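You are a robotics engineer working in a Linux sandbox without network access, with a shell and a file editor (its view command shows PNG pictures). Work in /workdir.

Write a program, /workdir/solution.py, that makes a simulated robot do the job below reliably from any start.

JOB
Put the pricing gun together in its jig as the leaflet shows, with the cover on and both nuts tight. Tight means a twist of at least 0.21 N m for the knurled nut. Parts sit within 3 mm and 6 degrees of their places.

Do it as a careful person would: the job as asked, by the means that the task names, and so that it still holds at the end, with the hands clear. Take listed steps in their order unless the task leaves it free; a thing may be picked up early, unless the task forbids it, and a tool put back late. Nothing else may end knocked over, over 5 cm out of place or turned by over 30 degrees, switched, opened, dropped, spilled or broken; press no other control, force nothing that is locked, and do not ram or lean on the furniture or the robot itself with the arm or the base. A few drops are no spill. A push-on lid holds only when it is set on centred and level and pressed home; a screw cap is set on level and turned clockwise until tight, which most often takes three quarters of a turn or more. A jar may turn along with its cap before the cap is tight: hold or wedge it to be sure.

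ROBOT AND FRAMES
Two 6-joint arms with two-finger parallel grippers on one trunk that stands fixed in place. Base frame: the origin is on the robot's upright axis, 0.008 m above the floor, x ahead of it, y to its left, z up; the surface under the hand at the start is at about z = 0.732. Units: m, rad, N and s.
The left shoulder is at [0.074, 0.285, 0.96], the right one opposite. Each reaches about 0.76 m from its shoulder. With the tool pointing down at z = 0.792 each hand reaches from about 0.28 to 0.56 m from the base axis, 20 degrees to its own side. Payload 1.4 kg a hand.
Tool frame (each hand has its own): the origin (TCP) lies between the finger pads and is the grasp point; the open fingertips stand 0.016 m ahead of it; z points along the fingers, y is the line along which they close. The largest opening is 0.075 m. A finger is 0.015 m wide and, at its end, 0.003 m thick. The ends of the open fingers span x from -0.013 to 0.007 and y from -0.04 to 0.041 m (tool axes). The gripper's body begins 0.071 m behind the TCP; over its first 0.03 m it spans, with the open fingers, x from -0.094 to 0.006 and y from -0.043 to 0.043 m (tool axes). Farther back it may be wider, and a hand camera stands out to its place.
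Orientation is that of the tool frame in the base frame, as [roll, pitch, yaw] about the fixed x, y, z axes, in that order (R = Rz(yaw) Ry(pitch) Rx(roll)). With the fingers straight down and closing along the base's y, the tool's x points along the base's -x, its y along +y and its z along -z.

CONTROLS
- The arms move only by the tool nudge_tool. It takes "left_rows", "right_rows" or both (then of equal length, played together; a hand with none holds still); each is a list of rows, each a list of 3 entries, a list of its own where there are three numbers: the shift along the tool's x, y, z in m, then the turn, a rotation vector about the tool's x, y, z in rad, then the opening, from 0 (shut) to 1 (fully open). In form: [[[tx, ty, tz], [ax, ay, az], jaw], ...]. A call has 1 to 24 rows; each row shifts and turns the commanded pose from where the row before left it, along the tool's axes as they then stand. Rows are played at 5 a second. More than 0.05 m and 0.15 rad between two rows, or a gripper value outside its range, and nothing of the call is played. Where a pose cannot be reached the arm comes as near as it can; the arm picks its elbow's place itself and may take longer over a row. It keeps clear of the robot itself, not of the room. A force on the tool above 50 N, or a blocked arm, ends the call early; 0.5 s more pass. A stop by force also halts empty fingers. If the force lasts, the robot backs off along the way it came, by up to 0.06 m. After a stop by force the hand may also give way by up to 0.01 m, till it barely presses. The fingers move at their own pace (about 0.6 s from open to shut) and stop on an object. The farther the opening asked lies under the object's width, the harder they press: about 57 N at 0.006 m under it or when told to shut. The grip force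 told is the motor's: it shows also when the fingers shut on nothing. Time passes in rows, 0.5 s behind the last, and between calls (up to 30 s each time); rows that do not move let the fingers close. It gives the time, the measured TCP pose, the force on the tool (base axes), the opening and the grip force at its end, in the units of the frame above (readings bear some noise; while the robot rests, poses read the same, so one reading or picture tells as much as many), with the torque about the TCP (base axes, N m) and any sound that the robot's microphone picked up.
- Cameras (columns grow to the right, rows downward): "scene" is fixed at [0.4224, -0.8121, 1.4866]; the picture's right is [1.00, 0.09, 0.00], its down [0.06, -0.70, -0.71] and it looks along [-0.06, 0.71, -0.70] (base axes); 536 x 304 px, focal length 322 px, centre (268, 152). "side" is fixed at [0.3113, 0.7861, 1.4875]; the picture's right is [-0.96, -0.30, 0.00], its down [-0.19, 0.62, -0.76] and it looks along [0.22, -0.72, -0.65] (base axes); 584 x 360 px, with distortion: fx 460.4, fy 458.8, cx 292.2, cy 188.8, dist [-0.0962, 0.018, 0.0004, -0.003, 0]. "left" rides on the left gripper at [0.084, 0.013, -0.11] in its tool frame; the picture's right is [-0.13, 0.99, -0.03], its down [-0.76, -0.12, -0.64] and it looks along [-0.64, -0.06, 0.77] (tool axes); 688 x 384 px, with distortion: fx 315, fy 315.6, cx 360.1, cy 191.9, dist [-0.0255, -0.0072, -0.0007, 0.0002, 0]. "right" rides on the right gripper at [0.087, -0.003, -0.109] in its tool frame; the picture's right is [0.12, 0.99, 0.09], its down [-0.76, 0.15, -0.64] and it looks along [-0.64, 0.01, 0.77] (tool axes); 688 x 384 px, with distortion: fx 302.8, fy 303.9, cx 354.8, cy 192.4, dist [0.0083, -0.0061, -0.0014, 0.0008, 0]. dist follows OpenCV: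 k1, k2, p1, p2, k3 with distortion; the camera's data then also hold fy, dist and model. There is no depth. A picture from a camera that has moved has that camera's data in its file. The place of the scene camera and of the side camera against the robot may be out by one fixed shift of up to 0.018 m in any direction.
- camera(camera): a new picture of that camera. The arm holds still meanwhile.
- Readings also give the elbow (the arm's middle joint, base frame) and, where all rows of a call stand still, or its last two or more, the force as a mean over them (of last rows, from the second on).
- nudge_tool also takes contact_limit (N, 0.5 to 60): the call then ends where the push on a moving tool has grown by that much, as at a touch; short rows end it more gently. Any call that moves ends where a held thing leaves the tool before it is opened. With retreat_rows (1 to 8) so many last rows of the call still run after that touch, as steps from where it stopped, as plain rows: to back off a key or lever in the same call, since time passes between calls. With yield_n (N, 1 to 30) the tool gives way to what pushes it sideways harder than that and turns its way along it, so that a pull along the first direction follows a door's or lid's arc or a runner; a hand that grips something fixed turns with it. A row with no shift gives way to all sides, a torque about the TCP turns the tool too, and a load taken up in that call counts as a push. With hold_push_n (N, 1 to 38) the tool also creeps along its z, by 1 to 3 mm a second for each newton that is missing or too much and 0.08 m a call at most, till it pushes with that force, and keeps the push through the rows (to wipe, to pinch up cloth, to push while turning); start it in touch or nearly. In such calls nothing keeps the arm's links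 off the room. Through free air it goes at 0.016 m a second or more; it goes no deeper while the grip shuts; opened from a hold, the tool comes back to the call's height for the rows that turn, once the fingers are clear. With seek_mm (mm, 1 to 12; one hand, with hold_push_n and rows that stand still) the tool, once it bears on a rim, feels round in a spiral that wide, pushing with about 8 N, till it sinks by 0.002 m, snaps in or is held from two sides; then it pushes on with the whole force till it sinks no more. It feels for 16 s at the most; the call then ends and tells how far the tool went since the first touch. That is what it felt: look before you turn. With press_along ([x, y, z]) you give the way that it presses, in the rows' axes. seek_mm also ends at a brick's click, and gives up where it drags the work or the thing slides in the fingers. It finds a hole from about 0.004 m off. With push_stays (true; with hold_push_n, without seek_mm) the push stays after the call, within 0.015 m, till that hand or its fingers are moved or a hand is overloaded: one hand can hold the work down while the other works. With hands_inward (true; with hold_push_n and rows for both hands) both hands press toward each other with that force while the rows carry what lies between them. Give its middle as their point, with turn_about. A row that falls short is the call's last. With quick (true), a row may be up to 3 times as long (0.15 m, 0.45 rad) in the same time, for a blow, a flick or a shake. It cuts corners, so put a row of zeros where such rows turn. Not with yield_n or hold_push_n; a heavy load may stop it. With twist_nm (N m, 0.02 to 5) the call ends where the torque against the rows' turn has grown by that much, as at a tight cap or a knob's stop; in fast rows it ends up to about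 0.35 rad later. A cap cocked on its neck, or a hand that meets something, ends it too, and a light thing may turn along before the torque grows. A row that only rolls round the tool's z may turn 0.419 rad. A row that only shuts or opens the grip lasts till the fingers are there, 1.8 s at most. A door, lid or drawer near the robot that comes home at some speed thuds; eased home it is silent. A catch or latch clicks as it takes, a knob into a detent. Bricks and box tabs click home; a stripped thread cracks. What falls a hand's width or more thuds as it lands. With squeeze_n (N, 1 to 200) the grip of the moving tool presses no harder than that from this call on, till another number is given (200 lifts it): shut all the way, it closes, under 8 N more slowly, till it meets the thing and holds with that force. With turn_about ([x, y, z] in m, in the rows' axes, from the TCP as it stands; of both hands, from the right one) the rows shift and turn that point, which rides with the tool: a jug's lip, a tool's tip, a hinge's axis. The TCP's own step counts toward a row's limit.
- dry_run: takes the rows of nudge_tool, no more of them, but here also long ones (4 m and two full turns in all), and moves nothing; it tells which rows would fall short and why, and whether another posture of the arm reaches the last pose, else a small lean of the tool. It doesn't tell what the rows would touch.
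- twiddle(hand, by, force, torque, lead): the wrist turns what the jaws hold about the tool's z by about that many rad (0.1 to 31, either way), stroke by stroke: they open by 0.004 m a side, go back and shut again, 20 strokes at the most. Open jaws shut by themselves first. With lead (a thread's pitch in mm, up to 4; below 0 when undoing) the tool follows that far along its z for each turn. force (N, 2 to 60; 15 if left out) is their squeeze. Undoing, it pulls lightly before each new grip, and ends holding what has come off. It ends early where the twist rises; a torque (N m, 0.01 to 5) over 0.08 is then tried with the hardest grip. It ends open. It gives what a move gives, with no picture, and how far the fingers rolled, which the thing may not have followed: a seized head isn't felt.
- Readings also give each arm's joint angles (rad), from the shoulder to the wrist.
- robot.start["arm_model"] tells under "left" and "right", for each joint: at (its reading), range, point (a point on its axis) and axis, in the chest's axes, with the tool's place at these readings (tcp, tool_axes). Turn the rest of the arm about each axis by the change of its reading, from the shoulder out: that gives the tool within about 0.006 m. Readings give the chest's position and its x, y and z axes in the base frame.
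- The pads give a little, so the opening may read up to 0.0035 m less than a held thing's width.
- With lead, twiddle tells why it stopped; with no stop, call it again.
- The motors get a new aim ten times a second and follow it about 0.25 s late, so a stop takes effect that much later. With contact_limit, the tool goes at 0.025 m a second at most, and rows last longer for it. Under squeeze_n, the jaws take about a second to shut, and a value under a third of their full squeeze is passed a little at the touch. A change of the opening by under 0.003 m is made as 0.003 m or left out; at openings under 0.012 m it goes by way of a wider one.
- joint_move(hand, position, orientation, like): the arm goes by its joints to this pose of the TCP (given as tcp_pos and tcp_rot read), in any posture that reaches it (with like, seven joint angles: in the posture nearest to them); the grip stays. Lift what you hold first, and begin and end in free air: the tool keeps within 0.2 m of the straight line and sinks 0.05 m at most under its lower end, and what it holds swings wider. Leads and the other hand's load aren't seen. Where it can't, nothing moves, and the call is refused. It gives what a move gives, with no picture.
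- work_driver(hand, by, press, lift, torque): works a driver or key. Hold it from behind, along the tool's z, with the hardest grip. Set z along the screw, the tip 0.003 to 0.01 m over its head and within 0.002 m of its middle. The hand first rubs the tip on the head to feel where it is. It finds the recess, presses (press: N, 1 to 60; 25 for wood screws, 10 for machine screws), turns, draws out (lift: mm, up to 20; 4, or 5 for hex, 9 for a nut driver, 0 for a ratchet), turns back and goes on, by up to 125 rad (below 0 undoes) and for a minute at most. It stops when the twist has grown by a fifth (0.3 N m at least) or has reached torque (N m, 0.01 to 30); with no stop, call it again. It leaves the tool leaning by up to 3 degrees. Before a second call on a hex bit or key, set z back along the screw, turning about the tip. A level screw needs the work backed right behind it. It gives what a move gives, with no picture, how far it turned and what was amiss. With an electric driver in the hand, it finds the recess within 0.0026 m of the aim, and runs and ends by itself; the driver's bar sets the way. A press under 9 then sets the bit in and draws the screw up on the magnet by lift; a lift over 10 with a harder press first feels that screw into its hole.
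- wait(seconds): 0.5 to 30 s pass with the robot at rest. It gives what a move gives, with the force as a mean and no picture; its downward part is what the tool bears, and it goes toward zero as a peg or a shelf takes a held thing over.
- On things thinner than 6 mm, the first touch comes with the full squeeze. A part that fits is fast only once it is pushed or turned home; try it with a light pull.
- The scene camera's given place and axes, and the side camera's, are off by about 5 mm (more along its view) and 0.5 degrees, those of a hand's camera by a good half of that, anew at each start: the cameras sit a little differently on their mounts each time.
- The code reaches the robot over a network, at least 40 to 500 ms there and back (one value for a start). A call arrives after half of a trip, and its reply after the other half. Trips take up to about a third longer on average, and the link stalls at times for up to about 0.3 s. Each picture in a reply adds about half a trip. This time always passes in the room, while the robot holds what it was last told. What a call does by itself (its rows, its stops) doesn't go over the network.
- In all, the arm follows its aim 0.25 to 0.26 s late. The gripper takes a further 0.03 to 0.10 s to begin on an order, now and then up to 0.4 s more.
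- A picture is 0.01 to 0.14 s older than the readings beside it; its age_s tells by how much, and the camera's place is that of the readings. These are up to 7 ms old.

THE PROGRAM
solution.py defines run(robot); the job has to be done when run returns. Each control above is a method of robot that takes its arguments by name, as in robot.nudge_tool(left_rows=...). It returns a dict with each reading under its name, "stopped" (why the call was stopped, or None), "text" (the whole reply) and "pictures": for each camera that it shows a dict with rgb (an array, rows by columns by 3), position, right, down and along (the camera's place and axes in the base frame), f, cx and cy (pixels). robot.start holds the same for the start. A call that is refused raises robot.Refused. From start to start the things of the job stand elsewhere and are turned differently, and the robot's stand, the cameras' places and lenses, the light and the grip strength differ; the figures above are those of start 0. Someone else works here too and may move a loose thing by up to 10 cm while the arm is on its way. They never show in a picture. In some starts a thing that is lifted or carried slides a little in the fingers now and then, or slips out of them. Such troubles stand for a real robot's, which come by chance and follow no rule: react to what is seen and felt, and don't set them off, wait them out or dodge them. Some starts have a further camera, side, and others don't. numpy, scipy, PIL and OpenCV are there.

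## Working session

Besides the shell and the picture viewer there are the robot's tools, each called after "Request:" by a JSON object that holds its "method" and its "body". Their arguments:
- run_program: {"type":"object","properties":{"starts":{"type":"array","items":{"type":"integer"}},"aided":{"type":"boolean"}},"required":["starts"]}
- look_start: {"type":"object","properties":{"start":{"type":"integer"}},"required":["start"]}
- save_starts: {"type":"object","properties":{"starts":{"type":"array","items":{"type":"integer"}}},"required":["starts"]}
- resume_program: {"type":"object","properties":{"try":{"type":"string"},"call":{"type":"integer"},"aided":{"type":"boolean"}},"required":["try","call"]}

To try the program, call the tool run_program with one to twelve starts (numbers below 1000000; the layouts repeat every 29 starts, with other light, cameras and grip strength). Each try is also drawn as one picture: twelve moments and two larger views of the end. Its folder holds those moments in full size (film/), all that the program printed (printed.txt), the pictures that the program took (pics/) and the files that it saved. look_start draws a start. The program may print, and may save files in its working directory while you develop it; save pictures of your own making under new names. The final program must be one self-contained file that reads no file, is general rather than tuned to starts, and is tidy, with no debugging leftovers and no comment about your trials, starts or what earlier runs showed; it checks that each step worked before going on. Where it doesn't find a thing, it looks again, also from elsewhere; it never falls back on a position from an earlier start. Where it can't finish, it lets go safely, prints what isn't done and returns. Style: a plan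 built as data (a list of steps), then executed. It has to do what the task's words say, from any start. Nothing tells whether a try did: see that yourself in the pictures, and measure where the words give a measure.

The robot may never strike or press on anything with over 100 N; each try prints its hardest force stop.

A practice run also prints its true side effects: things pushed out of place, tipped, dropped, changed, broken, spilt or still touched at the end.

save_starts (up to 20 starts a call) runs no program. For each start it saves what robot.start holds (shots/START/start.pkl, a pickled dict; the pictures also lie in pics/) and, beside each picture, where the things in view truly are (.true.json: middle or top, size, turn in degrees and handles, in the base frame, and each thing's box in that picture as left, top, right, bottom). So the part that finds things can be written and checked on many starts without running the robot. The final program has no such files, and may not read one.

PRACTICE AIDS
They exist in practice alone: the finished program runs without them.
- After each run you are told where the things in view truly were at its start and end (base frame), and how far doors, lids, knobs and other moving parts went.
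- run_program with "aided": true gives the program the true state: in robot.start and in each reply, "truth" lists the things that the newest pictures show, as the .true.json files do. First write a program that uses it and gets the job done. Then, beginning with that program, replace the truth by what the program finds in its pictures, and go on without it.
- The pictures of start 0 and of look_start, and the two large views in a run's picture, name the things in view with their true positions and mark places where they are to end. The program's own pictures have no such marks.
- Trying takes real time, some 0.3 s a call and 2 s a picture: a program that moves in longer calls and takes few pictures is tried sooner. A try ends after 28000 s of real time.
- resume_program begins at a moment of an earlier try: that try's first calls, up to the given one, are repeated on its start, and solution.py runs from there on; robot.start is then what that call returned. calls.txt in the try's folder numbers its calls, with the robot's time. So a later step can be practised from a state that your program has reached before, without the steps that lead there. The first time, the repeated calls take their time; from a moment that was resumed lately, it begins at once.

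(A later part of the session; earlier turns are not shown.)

```bash
cd /workdir && cat src/d_parts.py src/e_world.py
```

```text
# ---------------------------------------------------------------- the gun's parts, in mm in the shell's frame

CONTOUR = np.array([
    (11.57, 2.6), (21.89, 10.59), (114.18, 8.73), (125.67, 16.56), (127.55, 33.75), (118.0, 43.26), (27.5, 47.12),
    (10.04, 60.66), (-11.12, 68.32), (-34.15, 67.3), (-78.35, 54.87), (-111.09, 31.83), (-126.54, 1.1),
    (-127.55, -32.67), (-118.99, -56.58), (-107.35, -66.29), (-68.98, -68.32), (-30.26, -52.87), (0.2, -33.84)])
LEVER = np.array([
    (-74.57, 7.95), (-70.95, 0.48), (-53.72, -3.39), (-17.2, -1.33), (23.92, -8.32), (67.68, -13.55),
    (75.21, -8.76), (73.63, -1.41), (26.19, 4.74), (-37.76, 13.74), (-69.0, 14.16)])
SQUARE = np.array([(-1, -1), (1, -1), (1, 1), (-1, 1)])
BLOCK = SQUARE * [14.28, 17.34]
BOARD = SQUARE * [337.0, 158.9] + [-1.3, -61.6]
PINS = {"head": (-96.67, 10.68), "head 2": (-96.67, -8.56), "ink": (-105.37, -41.28), "feed": (-64.89, -37.47),
        "guide": (-66.83, 33.75), "trigger": (-36.01, -16.3), "trigger 2": (-14.84, -18.22)}
HUB = (-18.69, 33.71)
STUDS = ((-53.36, 2.97), (96.88, 26.02))
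BOARD_THICKNESS, FLOOR, WALL, PIN_TOP, STUD_TOP = 8.6, 3.4, 10.7, 21.5, 38.5
PART_HEIGHT, COVER_HEIGHT, NUT_HEIGHT = 21.15, 18.0, 13.35
LID, THREAD_START, PITCH = WALL + COVER_HEIGHT, 34.3, 0.8
BOARD_COLOUR = (81, 96, 92)


def shell_shape():
    inner = inset(CONTOUR, 2.77)
    shape = Shape(3.0).prism(CONTOUR, 0, FLOOR, edges=False)
    shape.prism(np.vstack([CONTOUR, inner[::-1]]), FLOOR, WALL, edges=False)
    for outline, z in ((np.vstack([CONTOUR, CONTOUR[:1]]), 0), (CONTOUR[[-1, 0]], FLOOR),
                       (CONTOUR, WALL), (inner, WALL), (inner, FLOOR)):
        shape.path(at_height(outline, z))
    for pin in PINS.values():
        shape.cylinder(*pin, 2.35, FLOOR, 20.5)
    for stud in STUDS:
        shape.cylinder(*stud, 4.2, FLOOR, 25.3).cylinder(*stud, 2.45, 25.3, 36.7)
    return shape.cylinder(*HUB, 8.06, FLOOR, 19.7)


def closed_shape():
    shape = Shape(3.0).prism(CONTOUR, 0, LID)
    for stud in STUDS:
        shape.cylinder(*stud, 2.45, LID, 36.7)
    return shape


def jig_shape():
    shape = Shape().prism(SQUARE * [11.6, 14.4] + [82, -31], 0, FLOOR)
    for peg in ((-132.5, -15.5), (-88.5, -72.7), (-58, 66.3), (76.5, 50.5), (76.5, 4), (132.2, 24.6)):
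        shape.cylinder(*peg, 4.8, 0, 8.6)
    return shape.cylinder(289, 33, 2.5, 0, 8.6).cylinder(289, -49, 2.5, 0, 8.6)


class Kind:
    """A kind of part. Grips are (x, y, heading, width); the fingertips stop spare mm above its foot."""

    def __init__(self, name, colour, height, marks=(), radius=None, outline=None, grips=(), spare=8.5, shape=None):
        self.name, self.colour, self.height, self.marks, self.spare = name, colour, height, marks, spare
        self.round = radius is not None
        self.outline = ring(0, 0, radius) if self.round else outline
        self.extent = np.linalg.norm(self.outline, axis=1).max()
        self.large = self.extent > 100
        self.hull = Shape(3.0).prism(self.outline, 0, height).points
        self.grips = [(0, 0, 0, 2 * radius)] if self.round else grips
        self.shape = shape or Shape(1.5 if self.extent < 50 else 2.5)
        if shape is None and self.round:
            self.shape.cylinder(0, 0, radius, 0, height)
        elif shape is None:
            self.shape.prism(outline, 0, height).uprights(outline if len(outline) == 4 else (), 0, height)
        for x, y, size in marks:
            self.shape.circle(x, y, height, size)


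JIG, CLOSED_GUN, BOARD_SHAPE = jig_shape(), closed_shape(), Shape(4.0).prism(BOARD, -BOARD_THICKNESS, 0)
SHELL = Kind("shell", "blue", WALL, outline=CONTOUR, shape=shell_shape())
HEAD = Kind("print head", "dark", PART_HEIGHT, [(-4.74, 9.65, 2.7), (-4.74, -9.65, 2.7), (7.07, 8.45, 4.38)],
            outline=BLOCK, grips=[(0, 0, 0, 34.7), (0, 0, 90, 28.6), (0, 0, 180, 34.7), (0, 0, -90, 28.6)])
INK = Kind("ink roller", "purple", PART_HEIGHT, [(0, 0, 2.71)], radius=6.53)
FEED = Kind("feed wheel", "pale", PART_HEIGHT, [(0, 0, 2.8)], radius=15.2)
ROLL = Kind("label roll", "orange", 20.1, [(0, 0, 8.66), (0, 0, 11.32)], radius=23.7)
GUIDE = Kind("guide roller", "pale", PART_HEIGHT, [(0, 0, 2.8)], radius=7.56)
TRIGGER = Kind("trigger", "red", PART_HEIGHT, [(-67.03, 7.04, 3.29), (-45.88, 5.2, 2.69)],
               outline=LEVER, grips=[(-46, 5.45, 1.2, 16.8), (-46, 5.45, 181.2, 16.8)])
TRIGGER_END = Kind("trigger", "red", PART_HEIGHT,
                   outline=LEVER, grips=[(56, -5.65, -7.1, 12.9), (56, -5.65, 172.9, 12.9)], spare=10.0)
COVER = Kind("cover", "blue", COVER_HEIGHT, [(*stud, 2.8) for stud in STUDS],
             outline=CONTOUR, grips=[(42, 28.35, -1.8, 36.3), (42, 28.35, 178.2, 36.3)], spare=3.0)
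NUT = Kind("nut", "dark", NUT_HEIGHT, [(0, 0, 2.68)], radius=11.7, spare=3.0,
           shape=Shape(1.5).cylinder(0, 0, 6.85, 0, 4.25).cylinder(0, 0, 11.5, 4.25, NUT_HEIGHT))


# ---------------------------------------------------------------- what is known about the work

WORK_AREA = np.array([[0.17, -0.6], [0.8, 0.6]])
TABLE_HEIGHT = 0.736
CELL = 1.5 * MM
MARGINS = {0: 30.0, 1: 10.0, 2: 4.0, 4: 1.2, 7: 0.4}


def level_grid(cell, height):
    x, y = (np.arange(*ends, cell) for ends in WORK_AREA.T)
    return np.stack(np.broadcast_arrays(x, y[:, None], height), -1)


def cells_of(points, image):
    """Flat indices of the points in a map of the work area."""
    column, row = np.moveaxis(np.round((points[..., :2] - WORK_AREA[0]) / CELL).astype(int), -1, 0)
    return np.ravel_multi_index((row, column), image.shape, mode="clip")


def disc(radius):
    return cv2.getStructuringElement(cv2.MORPH_ELLIPSE, (2 * radius + 1,) * 2)


def twists(frame, points, axes):
    """The steps that a frame makes when it is turned about each of the axes."""
    return np.hstack([np.cross(axes, frame[:3, 3] - points) @ frame[:3, :3], axes @ frame[:3, :3]]).T


def carried(doubt, source, frame):
    """A doubt about the source frame's pose, as a doubt about a frame that is fixed to it."""
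    axes = source[:3, :3].T
    steps = np.hstack([np.vstack([(axes @ frame[:3, :3]).T, np.zeros((3, 3))]), twists(frame, source[:3, 3], axes)])
    return steps @ doubt @ steps.T


class Thing:
    """A part: its pose where that is known, its seat once it is fitted, and what went wrong with it so far."""

    def __init__(self, kind):
        self.kind = kind
        self.frame = self.seat = self.last_place = None
        self.score, self.mistakes, self.shunned = 0.0, [], []
        self.turned, self.twists = 0.0, []

    def lose(self, near):
        self.frame, self.seat, self.last_place = None, None, near[:3, 3]


class World:
    """The shell is the landmark: each picture of it improves its place, the parts' size and the arms' errors."""

    def __init__(self, rig):
        self.rig = rig
        self.size = MM
        self.shell = pose(UP * (TABLE_HEIGHT + BOARD_THICKNESS * MM))
        self.doubt, self.clutter = None, np.zeros(level_grid(CELL, 0).shape[:2], np.float32)
        self.sightings, self.misses, self.board_colours = [], 0, {}
        self.things = [Thing(kind) for kind in (COVER, TRIGGER, ROLL, HEAD, FEED, INK, GUIDE, NUT, NUT)]
        for arm in rig.arms:
            guess = inverse(arm.mount)
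            doubt = carried(spread(0.0025, 0.0025, 0.0035, *[0.3 * DEG] * 3), np.eye(4), guess)
            picture = Picture(rig.robot.start["pictures"][arm.hand])
            arm.mount = inverse(locate(picture, open_fingers(arm.hand), guess, doubt, MM).seen)

    @property
    def closed(self):
        return any(thing.kind is COVER and thing.seat for thing in self.things)

    @property
    def landmark(self):
        return CLOSED_GUN if self.closed else SHELL.shape

    def in_shell(self, x, y, z, yaw=0.0):
        return self.shell @ pose(np.array([x, y, z]) * self.size, turn(UP * yaw))

    def beyond_board(self, points):
        """How far the points lie outside the board's edge."""
        flat = apply(inverse(self.shell), points)[..., :2] / self.size
        return np.maximum(BOARD[0] - flat, flat - BOARD[2]).max(-1) * self.size

    def outward(self, point):
        """The heading that leads off the board across the edge nearest to the point."""
        flat = apply(inverse(self.shell), point)[:2] / self.size
        return yaw_of(self.shell) + np.argmax(np.r_[flat - BOARD[2], BOARD[0] - flat]) * np.pi / 2

    def ground(self, points):
        return self.shell[2, 3] - BOARD_THICKNESS * self.size * (self.beyond_board(points) > 0)

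    def shoot(self, arm):
        for _ in range(3):
            picture = Picture(self.rig.robot.camera(camera=arm.hand)["pictures"][arm.hand])
            if arm.has_rested(picture):
                break
        picture.arm, picture.joints, picture.frame = arm, arm.joints, arm.tool @ arm.mount
        picture.set_reference(BOARD_COLOUR)
        for each, margin in ((self.rig.other(arm), 21), (arm, 7)):
            for piece in gripper_pieces(each.opening):
                corners = apply(inverse(picture.frame) @ each.tool, piece)
                if corners[:, 2].min() > 0.02:
                    paint(picture.hidden, picture.project(corners), hull=True)
            picture.hidden = cv2.dilate(picture.hidden, np.ones((margin, margin), np.uint8))
        return picture

    def look(self, arm):
        picture = self.shoot(arm)
        self.anchor(picture)
        return picture

    def known(self, but=None):
        """The parts whose poses are known, brought up to date."""
        for thing in self.things:
            if thing.seat:
                thing.frame = self.in_shell(*thing.seat)
        for arm in self.rig.arms:
            if arm.held:
                arm.held.frame = arm.tool @ arm.hold
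        return [thing for thing in self.things if thing is not but and thing.frame is not None]

    def missing(self):
        return [thing for thing in self.things if thing not in self.known()]

    def blockers(self, picture, but=None):
        """The parts that may hide something in the picture."""
        return [(thing.kind.shape, inverse(picture.frame) @ thing.frame) for thing in self.known(but)
                if thing.kind is NUT or not self.closed]

    def effects(self, arm, joints, frame):
        """How a thing seems to step with each unknown, and the doubt that the joints' play leaves."""
        _, points, axes = chain(arm.hand, joints + arm.errors[:6])
        by_joint = -twists(frame, points + arm.errors[6:], axes)
        first = 5 + 9 * self.rig.arms.index(arm)
        steps = np.zeros((6, 23))
        steps[:3, :3], steps[5, 3] = frame[:3, :3].T, 1
        steps[:3, 4] = (inverse(frame) @ arm.tool_at(joints) @ arm.mount)[:3, 3]
        steps[:, first:first + 6], steps[:3, first + 6:first + 9] = by_joint, -frame[:3, :3].T
        return steps, by_joint @ by_joint.T * JOINT_PLAY ** 2 + spread(*[0.5 * MM] * 3, *[0.1 * DEG] * 3)

    def anchor(self, picture):
        """Fits the landmark in the picture and, if it shows well, places the camera by it."""
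        arm = picture.arm
        picture.frame = arm.tool_at(picture.joints) @ arm.mount
        self.balance(picture)
        guess = inverse(picture.frame) @ self.shell
        steps, play = self.effects(arm, picture.joints, self.shell)
        doubt = steps @ self.doubt @ steps.T + play + spread(MM, MM, 0, 0, 0, 0.4 * DEG)
        others = self.blockers(picture)
        fit = locate(picture, self.landmark, guess, doubt, self.size, others)
        if fit.support < 0.6 and fit.visible > 0.15:
            blue = likeness(picture, SHELL.colour)
            start = fit_silhouette(picture, self.landmark, guess, 4 * doubt, self.size, blue, others)
            fit = max(fit, Fit(picture, self.landmark, start, guess, 4 * doubt, self.size, others),
                      key=lambda each: each.support)
        picture.anchored = fit.support > 0.5 and fit.count > 40
        self.misses = 0 if picture.anchored else self.misses + (fit.visible > 0.3)
        if not picture.anchored and fit.visible > 0.3: note("  MISS", fit.support, fit.visible, fit.count)  # DEV
        if picture.anchored:
            self.sightings = [old for old in self.sightings
                              if old[0] is not arm or np.abs(old[1] - picture.joints).max() > 0.04]
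            self.sightings.append((arm, picture.joints, fit, self.size))
            picture.sighting = fit, self.size
            self.calibrate()
        picture.fit = fit  # DEV
        self.place(picture)

    def place(self, picture):
        """Sets the camera's pose, and the way from what it shows to the poses that its arm has to be given."""
        by_arm = picture.arm.tool_at(picture.joints) @ picture.arm.mount
        picture.frame = self.shell @ inverse(self.rescaled(*picture.sighting)) if picture.anchored else by_arm
        picture.to_arm = by_arm @ inverse(picture.frame)

    def balance(self, picture):
        """Takes the board's colour in the picture as the measure for all other colours."""
        grid = np.stack(np.meshgrid(*np.linspace(BOARD[0], BOARD[2], 50).T), -1).reshape(-1, 2)
        pixels = picture.pixels(apply(self.shell, at_height(grid, 0) * self.size))
        pixels = pixels[picture.shows(pixels)]
        colours = sample(picture.soft, pixels) if len(pixels) else np.zeros((0, 3))
        colours = colours[colours.max(1) < 1.1 * colours[:, 1] + 4]
        if len(colours) > 25:
            self.board_colours[picture.arm] = np.median(colours, 0)
        picture.set_reference(self.board_colours.get(picture.arm, BOARD_COLOUR))

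    def rescaled(self, fit, size):
        return pose(fit.seen[:3, 3] * self.size / size, fit.seen[:3, :3])

    def calibrate(self):
        sigmas = np.r_[0.02, 0.02, 0.01, 0.08, 0.025, np.tile(np.r_[[1.3 * DEG] * 3, [2.5 * DEG] * 3, [2 * MM] * 3], 2)]
        for _ in range(3):
            stiffness = np.diag(sigmas ** -2.0)
            pull = -stiffness @ np.r_[np.zeros(4), self.size / MM - 1, np.ravel([a.errors for a in self.rig.arms])]
            for arm, joints, fit, size in self.sightings:
                steps, play = self.effects(arm, joints, self.shell)
                miss = step_between(inverse(arm.tool_at(joints) @ arm.mount) @ self.shell, self.rescaled(fit, size))
                trust = fit.information @ np.linalg.inv(np.eye(6) + play @ fit.information)
                stiffness += steps.T @ trust @ steps
                pull += steps.T @ trust @ miss
            self.doubt = np.linalg.inv(stiffness)
            change = self.doubt @ pull
            move = shifted(self.shell, change[:3]) @ pose(rotation=turn(UP * change[3])) @ inverse(self.shell)
            for thing in self.known():
                thing.frame = move @ thing.frame
            self.shell = pose(self.shell[:3, 3] + change[:3], turn(UP * (yaw_of(self.shell) + change[3])))
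            self.size *= 1 + change[4]
            for arm, more in zip(self.rig.arms, change[5:].reshape(2, 9)):
                arm.errors = arm.errors + more

    def map_clutter(self, pictures):
        """Notes how deep each cell lies within the places where no picture shows the bare table."""
        grid = level_grid(CELL, self.shell[2, 3] - BOARD_THICKNESS * self.size)
        beyond = self.beyond_board(grid)
        bare = (beyond < 0.005) | (Relief(self).heights[7] > self.shell[2, 3] + 0.002)
        for picture in pictures:
            pixels = picture.pixels(grid)
            shown = picture.shows(pixels) & (np.linalg.norm(grid - picture.frame[:3, 3], axis=2) < 0.65)
            tones = np.stack([sample(tone, pixels) for tone in picture.tones], -1)
            rim = shown & (np.abs(beyond - 0.03) < 0.02)
            if rim.sum() > 3000:
                light, red, blue = np.moveaxis(tones - np.median(tones[rim], 0), 2, 0)
                plain = shown & (np.hypot(1.5 * red, blue) < 0.11) & (np.abs(light + 0.2) < 0.5)
                bare |= cv2.blur(plain.astype(np.float32), (11, 11)) > 0.75
        taken = cv2.dilate(cv2.erode((~bare).astype(np.uint8), disc(7)), disc(17))
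        self.clutter = cv2.distanceTransform(taken, cv2.DIST_L2, 3) * CELL


class Relief:
    """The height of everything known on the table, widened by several margins."""

    def __init__(self, world, but=None):
        heights = world.ground(level_grid(CELL, 0)).astype(np.float32)
        solids = [(SHELL.shape, world.shell), (JIG, world.shell)]
        solids += [(thing.kind.shape, thing.frame) for thing in world.known(but)]
        for shape, frame in solids:
            for outline, low, high in shape.prisms + [(ring(*each[:3]), *each[3:]) for each in shape.cylinders]:
                ends = [apply(frame, at_height(outline, z) * world.size) for z in (low, high)]
                mask = np.zeros(heights.shape, np.uint8)
                paint_prism(mask, *((end[:, :2] - WORK_AREA[0]) / CELL for end in ends))
                np.maximum(heights, np.max(ends, (0, 1))[2], out=heights, where=mask > 0)
        self.heights = {margin: cv2.dilate(heights, disc(margin)) for margin in MARGINS}
        self.clutter = world.clutter

    def crowding(self, points, aloof=0):
        """A cost for each set of points that comes near something; aloof points also want room beneath them."""
        cells = cells_of(points, self.clutter)
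        total = 120 * self.clutter.ravel()[cells].max(-1)
        for margin, cost in MARGINS.items():
            total += cost * np.any(points[..., 2] - aloof * margin * CELL < self.heights[margin].ravel()[cells], -1)
        return total
```

```bash
cd /workdir && cat src/e_x_find.py && cat ed.py build.sh sm.sh && ls runs 2>/dev/null | tail -5; ls
```

```text
# ---------------------------------------------------------------- finding parts

RECOGNISED, SUSPECTED = 0.5, 0.25


def top_view(picture, colour, grid):
    """For each cell of a level grid: if it shows, its likeness to the colour and to red, and how light it is."""
    in_camera = apply(inverse(picture.frame), grid)
    pixels = picture.project(in_camera)
    steep = np.linalg.norm(in_camera, axis=2) < 2.6 * (picture.frame[2, 3] - grid[..., 2]) + 0.08
    shown = (picture.shows(pixels) & (in_camera[..., 2] > 0.05) & steep).astype(np.float32)
    patches, reds = (sample(likeness(picture, name), pixels) * shown for name in (colour, "red"))
    return np.array([shown, patches, reds, sample(picture.tones[0], pixels)])


def mean(image, mask):
    return cv2.filter2D(image, -1, np.float32(mask / mask.sum()), borderType=cv2.BORDER_CONSTANT)


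def matches(view, kind, scale):
    """For each cell of a top view: how well the kind's colour and outline match there, and at what yaw."""
    shown, patches, reds, light = view
    half = int(1.1 * kind.extent * scale) + 5

    def stencil(outline):
        mask = np.zeros((2 * half + 1,) * 2, np.float32)
        paint(mask, outline @ turn(UP * yaw)[:2, :2].T * scale + half)
        return mask

    best, best_yaw = np.zeros((2,) + shown.shape, np.float32)
    for yaw in np.arange(0, 360, 360 if kind.round else 12) * DEG:
        inner = stencil(kind.outline)
        outer = cv2.dilate(inner, np.ones((9, 9))) - cv2.dilate(inner, np.ones((3, 3)))
        hole = stencil(ring(*kind.marks[0]) * 0.7) * kind.round if kind.marks else 0
        face = mean(patches + 0.6 * (1 - shown) * kind.large, inner - hole)
        match = face - mean(patches + 0.4 * (1 - shown), outer)
        if kind.round:
            match = np.minimum(match, 0.5) * (0.5 + 4 * (mean(light, inner - hole) - mean(light, hole))).clip(0.2, 1.5)
        if kind is HEAD:
            match = 0.5 * match + 2 * face * (mean(reds, stencil(ring(*kind.marks[2]))) - 3 * mean(reds, outer))
        best_yaw[match > best] = yaw
        best = np.maximum(best, match)
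    return best, best_yaw


def spots(pictures, kind, ground, size):
    """Rough poses of the kind on which the pictures agree, the likeliest first, as the two best pictures have them."""
    cell = float(np.clip(kind.extent / 8, 1.5, 4.0)) * MM
    grid = level_grid(cell, ground + kind.height * size)
    views = np.array([top_view(picture, kind.colour, grid) for picture in pictures])
    shown = np.array([mean(view[0], disc(int(kind.extent * size / cell))) ** 4 for view in views])
    if kind.large:
        views = [views.sum(0) / np.maximum(views[:, 0].sum(0), 1)]
    match, yaw = map(np.array, zip(*(matches(view, kind, size / cell) for view in views)))
    nearness = np.float32([1 / np.linalg.norm(grid - picture.frame[:3, 3], axis=2) for picture in pictures])
    slack = int(0.009 / cell) + 1
    nearby = ndimage.maximum_filter(match, (1, 2 * slack + 1, 2 * slack + 1))
    weights = (shown + 0.3 * nearby) * nearness ** 2
    agreed = cv2.blur(np.sum(nearby * weights, 0) / (weights.sum(0) + 3), (slack, slack))
    merit = match * (shown + (0.001 if kind.large else 0.1)) * nearness ** 2
    agreed[agreed < 0.999 * ndimage.maximum_filter(agreed, 5)] = 0
    while agreed.max() > 0.03:
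        row, column = np.unravel_index(agreed.argmax(), agreed.shape)
        around = cv2.circle(np.zeros(agreed.shape), (int(column), int(row)), 2 * slack, 1, -1)
        merits = (merit * around).max((1, 2))
        ranked = np.argsort(-merits)[:1 + (np.count_nonzero(merits) > 1)]
        peaks = [np.unravel_index((merit[index] * around).argmax(), around.shape) for index in ranked]
        yield agreed[row, column], [
            (pose([*grid[peak][:2], ground], turn(UP * yaw[index % len(yaw)][peak])), pictures[index])
            for index, peak in zip(ranked, peaks)]
        agreed[around > 0] = 0
        cv2.circle(agreed, tuple(map(int, peaks[0][::-1])), slack + int(min(kind.extent + 6, 60) * size / cell), 0, -1)


def board_shift(world, picture):
    """The level move that brings the board from where the picture shows its edges to where it is known to be."""
    doubt = spread(4 * MM, 4 * MM, 1e-4, 1e-4, 1e-4, 0.015)
    fit = locate(picture, BOARD_SHAPE, inverse(picture.frame) @ world.shell, doubt, world.size)
    return world.shell @ inverse(picture.frame @ fit.seen) if fit.support > 0.3 else np.eye(4)


def resemblance(picture, kind, fit, size):
    """From 0 to 1: the edges agree, enough of them show, and the top is even and of the right colour."""
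    face = at_height(inset(kind.outline, min(kind.extent / 3.3, 5)), kind.height)
    pixels = picture.project(apply(fit.seen, face * size))
    pixels = pixels[picture.shows(pixels)]
    if len(pixels) < 2:
        return 0.0
    colour, light = sample(likeness(picture, kind.colour), pixels).mean(), sample(picture.tones[0], pixels)
    score = fit.support * min(max(fit.visible / 0.7, fit.count / 100), 1) * min(0.7 + 2 * colour, 1)
    if kind.round:
        hole = picture.project(apply(fit.seen, at_height(ring(*kind.marks[0]) * 0.55, kind.height) * size))
        depth = light.mean() - np.percentile(sample(picture.tones[0], hole), 30)
        score *= np.clip(0.6 + 3 * depth, 0.5, 1) * np.clip(1.25 - 2.5 * light.std(), 0.6, 1)
    if kind is HEAD:
        dot = picture.project(apply(fit.seen, at_height(ring(*kind.marks[2][:2], 2.5), kind.height) * size))
        score *= min(0.5 + sample(likeness(picture, "red"), dot).mean(), 1)
    return score


def variants(kind, frame, size):
    """The pose and those easily taken for it: the print head turned about its dot, the trigger moved lengthwise."""
    if kind is HEAD:
        dot = pose(np.r_[kind.marks[2][:2], 0] * size)
        return [frame @ dot @ pose(rotation=turn(UP * yaw * DEG)) @ inverse(dot) for yaw in range(0, 360, 30)]
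    if kind is TRIGGER:
        return [stepped(frame, [x * size, 0, 0, 0, 0, yaw])
                for x in (0, -14, 14, -28, 28, -42, 42) for yaw in (0, np.pi)]
    return [frame]


def covers(world, kind, frame, point):
    x, y, _ = apply(inverse(frame), point) / world.size
    return cv2.pointPolygonTest(kind.outline.astype(np.float32), (x, y), True) > -3


class Inspection:
    """Fits a loose part in one picture. Each way in which it may lie gives a score and a pose."""

    def __init__(self, world, picture, thing):
        self.world, self.picture, self.kind = world, picture, thing.kind
        self.to_camera, self.to_board = inverse(picture.frame), board_shift(world, picture)
        board = self.to_camera @ inverse(self.to_board) @ world.in_shell(0, 0, -1.5)
        self.others = world.blockers(picture, but=thing) + [(BOARD_SHAPE, board)]
        self.top = UP * thing.kind.height * world.size

    def hull(self, frame):
        return apply(self.to_board @ frame, self.kind.hull * self.world.size)

    def rested(self, frame):
        """The pose moved along the line of sight till the part touches the board or the table."""
        sight = (frame - self.picture.frame)[:3, 3]
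        shifts = np.arange(-0.03, 0.03, 0.0002)[:, None] * sight / -sight[2]
        hulls = self.hull(frame) + shifts[:, None]
        return shifted(frame, shifts[np.argmax((hulls[..., 2] - self.world.ground(hulls)).min(1) <= 0)])

    def fitted(self, frame, heading, *sigmas):
        pivot = pose(apply(frame, self.top), turn(UP * heading))
        doubt = carried(spread(3 * MM, 3 * MM, *sigmas, 1e-3 if self.kind.round else 0.1), pivot, frame)
        fit = locate(self.picture, self.kind.shape, self.to_camera @ frame, doubt, self.world.size, self.others)
        return resemblance(self.picture, self.kind, fit, self.world.size), self.picture.frame @ fit.seen

    def misplaced(self, frame, level):
        """How far the part lies on the wrong side of the board's edge for standing at this level."""
        beyond = self.world.beyond_board(self.hull(frame))
        return max(-beyond.min() if level < 0 else beyond.mean(), 0)

    def flat(self, rough):
        """Standing on the board, on the table, or in or on the gun."""
        world, picture = self.world, self.picture
        for level in (0, -BOARD_THICKNESS, LID if world.closed else FLOOR):
            height = world.in_shell(0, 0, level)[2, 3] + self.top[2]
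            top = picture.on_level(picture.pixels(apply(rough, self.top)), height)[0]
            frame = pose(top - self.top, turn(UP * yaw_of(rough)))
            if self.misplaced(frame, level) < 0.012 and covers(world, SHELL, world.shell, frame[:3, 3]) == (level > 0):
                for variant in variants(self.kind, frame, world.size):
                    score, found = self.fitted(variant, 0, (0.7 if picture.anchored else 1.4) * MM, 0.006, 0.006)
                    yield score - 30 * self.misplaced(found, level), found
                    if score > 0.85:
                        break

    def propped(self, flat, heading, share, known):
        """Leaning toward a heading, which is known or only tried."""
        steepest = min(BOARD_THICKNESS / self.kind.extent, 0.7)
        axes = turn(turn(UP * heading)[:, 1] * share * steepest) @ turn(UP * yaw_of(flat))
        guess = self.rested(pose(apply(flat, self.top) - axes @ self.top, axes))
        score, frame = self.fitted(guess, heading, 2 * MM, 0.02 if known else steepest / 4, steepest / 6)
        return (score - (0.05 if known else 0.15)) * (lean_of(frame) > steepest / 4), self.rested(frame)

    def anyhow(self, rough):
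        """Lying across other things."""
        picture, kind, size = self.picture, self.kind, self.world.size
        doubt = spread(0.012, 0.012, 0.015, 0.15, 0.12, 0.12)
        start = fit_silhouette(picture, kind.shape, self.to_camera @ rough, doubt, size, likeness(picture, kind.colour))
        fit = locate(picture, kind.shape, start, doubt / 9, size)
        return resemblance(picture, kind, fit, size) - 0.13, picture.frame @ fit.seen

    def astride(self, frame, shares):
        """Leaning over the board's edge, if it is near that."""
        beyond = self.world.beyond_board(self.hull(frame))
        near = self.kind.extent > 10 and beyond.min() < 0.008 and beyond.mean() > -0.012
        return [self.propped(frame, self.world.outward(frame[:3, 3]), share, True) for share in shares if near]

    def best(self, rough):
        kind, fits = self.kind, [(0, rough), *self.flat(rough)]
        flat = best_of(fits)[1]
        for start in [rough] if kind.round else [rough, flat]:
            fits += self.astride(start, (0.35, 0.6, 0.85)) if best_of(fits)[0] < 0.85 else []
        for start in variants(kind, rough, self.world.size)[1:]:
            fits += self.astride(start, (0.6,)) if best_of(fits)[0] < 0.68 else []
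        if best_of(fits)[0] < 0.68 and kind.extent > 50:
            fits.append(self.anyhow(rough if kind.large else flat))
        elif best_of(fits)[0] < 0.55 and kind.extent > 10:
            fits += [self.propped(rough, heading, 0.8, False) for heading in np.arange(6) * np.pi / 3]
        return best_of(fits)


def find(world, pictures, thing):
    """Looks for a loose part in the pictures and notes its pose if it is there; gives the places where it may be."""
    kind, found = thing.kind, [(0, None)]

    def rivals(frame):
        return [other for other in world.known(but=thing) if covers(world, other.kind, other.frame, frame[:3, 3])
                and not (other.seat and max(kind.extent, other.kind.extent) > 50)]

    def free(frame, score):
        if covers(world, SHELL, world.shell, frame[:3, 3]) and (thing.last_place is None or score < 0.55):
            return False
        return not any(other.seat or other.kind is kind or other.score > score for other in rivals(frame))

    def remoteness(frame):
        return max(world.beyond_board(frame[:3, 3]) - 0.05, 0)

    candidates = ((match, remoteness(views[0][0]), views)
                  for match, views in spots(pictures, kind, world.shell[2, 3], world.size) if free(views[0][0], 0.72))
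    for match, remote, views in sorted(islice(candidates, 12), key=lambda each: -each[0] / (1 + 8 * each[1]))[:5]:
        bonus, score, frame = 0.6 * min(match, 0.3) - 0.18 - 0.5 * remote, -1, None
        if found[0][0] > 0.9 + bonus:
            break
        for rough, picture in views:
            if score < 0.7:
                score, frame = best_of([(score, frame), Inspection(world, picture, thing).best(rough)])
        score += bonus - 0.08 * sum(distance(frame, old) < 0.012 for old in thing.mistakes)
        if free(frame, score):
            found = sorted(found + [(score, frame)], key=lambda each: -each[0])
    if found[0][0] > RECOGNISED:
        for other in rivals(found[0][1]):
            other.frame = None
        thing.score, thing.frame = found[0]
    note("find", kind.name, [round(float(s), 2) for s, _ in found[:3]], None if found[0][1] is None else (found[0][1][:3, 3] * 1e3, round(yaw_of(found[0][1]) / DEG), round(lean_of(found[0][1]) / DEG)))  # DEV
    return [frame[:3, 3] for score, frame in found if score > SUSPECTED]


def in_front(world, picture, part, seat):
    """Tells if a part would have to be sunk under its seat to be on its pin and look as it does."""
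    sight, miss = (part - picture.frame)[:3, 3], (world.in_shell(*seat[:2], min(seat[2], LID)) - part)[:3, 3]
    return sight[2] * (miss[:2] @ sight[:2]) / (sight[:2] @ sight[:2] + 1e-3) < miss[2] - 0.004


def height_over(world, picture, thing, seat):
    """How high a part stands right over its seat; infinite if the picture does not show it there."""
    frame, slack = world.in_shell(*seat), 0.35 * MM if picture.anchored else 2 * MM
    doubt = spread(slack, slack, 4 * MM, *[min(0.01, 0.5 / thing.kind.extent)] * 3)
    others = world.blockers(picture, thing)
    fit = locate(picture, thing.kind.shape, inverse(picture.frame) @ frame, doubt, world.size, others)
    note("  over", thing.kind.name, fit.support, fit.count, step_between(frame, picture.frame @ fit.seen) / np.repeat([MM, DEG], 3), picture.anchored)  # DEV
    x, y, height = (picture.frame @ fit.seen - frame)[:3, 3]
    there = fit.support > 0.5 and fit.count > 20 and np.hypot(x, y) < 0.002 + 2 * slack
    return height if there and not in_front(world, picture, picture.frame @ fit.seen, seat) else np.inf


def trigger_offset(world, picture, seat):
    """How far the trigger's middle has swung aside about its pins; None if the picture does not show it."""
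    frame, pivot, to_camera = world.in_shell(*seat), world.in_shell(*PINS["trigger 2"], FLOOR), inverse(picture.frame)
    doubt = carried(spread(0.5 * MM, 0.4 * MM, 0.5 * MM, 0.003, 0.003, 2 * DEG), pivot, frame)
    others = world.blockers(picture) + [(CLOSED_GUN, to_camera @ world.shell)]
    fit = locate(picture, TRIGGER.shape, to_camera @ frame, doubt, world.size, others)
    note("  offset", fit.support, fit.count, step_between(frame, picture.frame @ fit.seen) / np.repeat([MM, DEG], 3), picture.anchored)  # DEV
    shown = picture.anchored and fit.support > 0.55 and fit.count > 30
    return step_between(frame, picture.frame @ fit.seen)[1] if shown else None


def held_pose(world, picture):
    """The pose of the part in the hand that took the picture. If it has slid in the fingers, its hold is renewed."""
    arm = picture.arm
    guess, tool = inverse(arm.mount) @ arm.hold, picture.frame @ inverse(arm.mount)
    pinch = pose(apply(tool, PAD), pointing(heading_of(tool), 0.0))

    def fitted(*sigmas):
        return locate(picture, arm.held.kind.shape, guess, carried(spread(*sigmas), pinch, tool @ arm.hold), world.size)

    fit = fitted(2 * MM, 0.7 * MM, 0.8 * MM, 0.4 * DEG, DEG, DEG)
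    note("  hold", fit.support, fit.visible, step_between(np.eye(4), arm.mount @ fit.seen @ inverse(arm.hold)) / np.repeat([MM, DEG], 3))  # DEV
    if fit.support < 0.75:
        slid = fitted(3.5 * MM, 0.7 * MM, 2 * MM, DEG, 3 * DEG, DEG)
        note("  slid?", slid.merit, fit.merit, slid.shift, step_between(np.eye(4), arm.mount @ slid.seen @ inverse(arm.hold)) / np.repeat([MM, DEG], 3))  # DEV
        if slid.merit > max(fit.merit + 0.2, 0.6) and slid.shift > 2:
            note("  SLID")  # DEV
            fit, arm.hold = slid, arm.mount @ slid.seen
    return picture.frame @ fit.seen
A,B,C,D,W,X,F,G,H=['src/%s.py'%n for n in 'a_math b_arm c_vision d_parts e_world e_x_find f_plan g_skills h_main'.split()]
def sub(f,a,b,n=1):
    s=open(f).read();assert s.count(a)>=1,(f,a);assert n==0 or s.count(a)==n,(f,a,s.count(a));open(f,'w').write(s.replace(a,b))
def between(f,a,b,new):
    s=open(f).read();i=s.index(a);j=s.index(b,i+1) if b else len(s);open(f,'w').write(s[:i]+new+s[j:])
#!/bin/sh
# build.sh dev [extra files] | build.sh final
cd /workdir
if [ "$1" = dev ]; then shift; cat src/*.py "$@" exp/dev.py > solution.py; else cat src/*.py | grep -v '# DEV$' > solution.py; fi
python -m py_compile solution.py && (python -m pyflakes solution.py 2>/dev/null; wc -l solution.py)
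#!/bin/sh
# sm.sh RUN: short digest
for d in runs/$1_*; do echo "== $d $(grep -c TRY $d/dbg.txt) tries"; grep -E "TROUBLE|SLID|CAUGHT|TIGHT|real s|strokes|!!" $d/dbg.txt | sed -E 's/TIGHT \[.*(( +[-0-9.]+){3}) *\]/TIGHT\1/; s/ +/ /g' | cut -c1-110 | tr '\n' '|'; echo; done
033_start1070
033_start1071
033_start1072
033_start1073
033_start1074
__pycache__
build.sh
ed.py
exp
final_v1.py
final_v2.py
lib.py
pics
runs
shots
sm.sh
solution.py
src
src_v1
src_v2
src_v3
src_v4
src_v5
src_v6
start0
tl.py
v
```

```bash
cd /workdir && cat exp/dev.py && cat exp/u1.py exp/u2.py
```

```text
import pickle as _pk, time as _tm
class _Spy:
    def __init__(s,r): s._r=r;s.start=r.start;s.Refused=r.Refused;s.log=[('start',{},s._strip(r.start))]
    def _strip(s,o): return dict(o,pictures={c:{k:v for k,v in p.items() if k!='rgb'} for c,p in o.get('pictures',{}).items()})
    def now(s): return [e[2]['time'] for e in s.log if 'time' in e[2]][-1]
    def __getattr__(s,n):
        def call(**k):
            t=_tm.time();o=getattr(s._r,n)(**k);s.log.append((n,k,dict(s._strip(o),real=_tm.time()-t)))
            extra=[l for l in o['text'].split('\n') if n!='camera' and not l.startswith(('time','left_','right_','chest','left joints','right joints'))]
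            if extra: note('  !!',extra)
            return o
        return call
_spy=None
def checkpoint(w):
    W=w.world;A=w.rig.arms
    S=dict(arms=[{k:v for k,v in a.__dict__.items() if k not in('held','transfer')} for a in A],size=W.size,shell=W.shell,doubt=W.doubt,clutter=W.clutter.astype(np.float16),
      sight=[(A.index(a),j,f.__dict__,s) for a,j,f,s in W.sightings],things=[{k:v for k,v in t.__dict__.items() if k!='kind'} for t in W.things])
    import zlib;open('state%d.pkl'%(len(_spy.log)-1),'wb').write(zlib.compress(_pk.dumps(S)))
def restore(robot,S):
    import zlib;S=_pk.loads(zlib.decompress(S))
    def make(c,d): o=c.__new__(c);o.__dict__.update(d);return o
    rig=make(Rig,dict(robot=robot,arms=[make(Arm,dict(d,held=None,transfer=None)) for d in S['arms']]))
    W=make(World,dict(rig=rig,size=S['size'],shell=S['shell'],doubt=S['doubt'],clutter=S['clutter'].astype(np.float32),board_colours={},misses=0))
    W.things=[make(Thing,dict(Thing(k).__dict__,**d)) for k,d in zip((COVER,TRIGGER,ROLL,HEAD,FEED,INK,GUIDE,NUT,NUT),S['things'])]
    W.sightings=[(rig.arms[a],j,make(Fit,f),s) for a,j,f,s in S['sight']]
    return make(Fitter,dict(rig=rig,world=W,sways=cycle((0.0,0.35,-0.35))))
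def note(*a):
    with np.printoptions(precision=2,suppress=True,linewidth=200): print(len(_spy.log)-1 if _spy else '',*[round(float(x),2) if isinstance(x,(float,np.floating)) else x for x in a],file=open('dbg.txt','a'))
_run=run
def run(robot):
    global _spy
    _spy=_Spy(robot);t=_tm.time()
    try: _run(_spy)
    finally: _pk.dump(_spy.log,open('log.pkl','wb'));note('real s',_tm.time()-t,'cpu',_tm.process_time())


def trig(robot, label, arm):
    T = {t['name']: t for t in robot.camera(camera='scene')['truth']}
    fr = lambda t: pose([*t['centre'][:2], t['foot_top_z'][0]], turn(UP * t['yaw'] * DEG))
    sh, tr, cv = T['pricing gun shell'], T['trigger lever'], T['pricing gun cover']
    note(label, _spy.now(), (inverse(fr(sh)) @ fr(tr))[:3, 3] * 1e3, tr['yaw'], tr['foot_top_z'], cv['foot_top_z'], sh['centre'], arm.force, arm.opening * 1e3, (arm.tool - arm.aim)[:3, 3] * 1e3)


def run(robot):
    z = [[[0, 0, 0], [0, 0, 0], 1]] * 3
    o = robot.nudge_tool(left_rows=z, right_rows=z)
    robot.start = dict(o, pictures={h: robot.camera(camera=h)['pictures'][h] for h in SIDES})
    self = Fitter(robot)
    world = self.world
    for _, sk, a in PLAN:
        if sk is Fitter.fit:
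            next(t for t in world.things if t.kind is a[0]).seat = a[1]
    world.things[-1].seat = (*STUDS[0], LID)
    self.get_bearings()
    thing, seat = world.things[1], TRIGGER_LEAD
    for mode in range(3):
        self.lies_straight(seat)
        access = Access(world, Relief(world, but=thing), TRIGGER_END, world.in_shell(*seat))
        transfer = Transfer(world, TRIGGER_END, access, access)
        arm, grip = transfer.arm, inverse(access.frame) @ transfer.take
        note(world.size, transfer.width * 1e3, np.arcsin(-transfer.take[2, 0]) / DEG)
        self.travel(arm, transfer.take, transfer.width + PICK_GAP)
        self.rig.nudge(arm, shifted(transfer.take, UP * 0.03))
        goal = world.look(arm).to_arm @ world.in_shell(*seat) @ grip
        ok = self.rig.settle(arm, goal, 0.001)
        note('settled', ok, (arm.tool - goal)[:3, 3] * 1e3)
        world.shoot(arm)
        trig(robot, 'down', arm)
        self.rig.play({arm: [transfer.width]})
        world.shoot(arm)
        trig(robot, 'pinched', arm)
        if mode:
            self.rig.play({arm: [SHUT]})
            trig(robot, 'shut', arm)
        if mode == 2:
            self.rig.settle(arm, goal, 0.0005)
            trig(robot, 'settled', arm)
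        self.rig.play({arm: [transfer.width + PICK_GAP]})
        trig(robot, 'open', arm)
        self.release(arm, transfer.width + PICK_GAP)
        trig(robot, 'up', arm)
        for s in (2, 5):
            robot.wait(seconds=s)
            trig(robot, 'waited', arm)


def trig(robot, label, arm):
    T = {t['name']: t for t in robot.camera(camera='scene')['truth']}
    fr = lambda t: pose([*t['centre'][:2], t['foot_top_z'][0]], turn(UP * t['yaw'] * DEG))
    sh, tr, cv = T['pricing gun shell'], T['trigger lever'], T['pricing gun cover']
    note(label, _spy.now(), (inverse(fr(sh)) @ fr(tr))[:3, 3] * 1e3, tr['yaw'], tr['foot_top_z'], cv['foot_top_z'], sh['centre'], arm.force, arm.opening * 1e3, (arm.tool - arm.aim)[:3, 3] * 1e3)


def run(robot):
    z = [[[0, 0, 0], [0, 0, 0], 1]] * 3
    o = robot.nudge_tool(left_rows=z, right_rows=z)
    robot.start = dict(o, pictures={h: robot.camera(camera=h)['pictures'][h] for h in SIDES})
    self = Fitter(robot)
    world = self.world
    for _, sk, a in PLAN:
        if sk is Fitter.fit:
            next(t for t in world.things if t.kind is a[0]).seat = a[1]
    world.things[-1].seat = (*STUDS[0], LID)
    self.get_bearings()
    for goal, skill, arguments in PLAN[-3:]:
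        note('STEP', goal)
        print(goal, carry_out(self, skill, arguments))
        trig(robot, goal, self.rig.arms[1])
```

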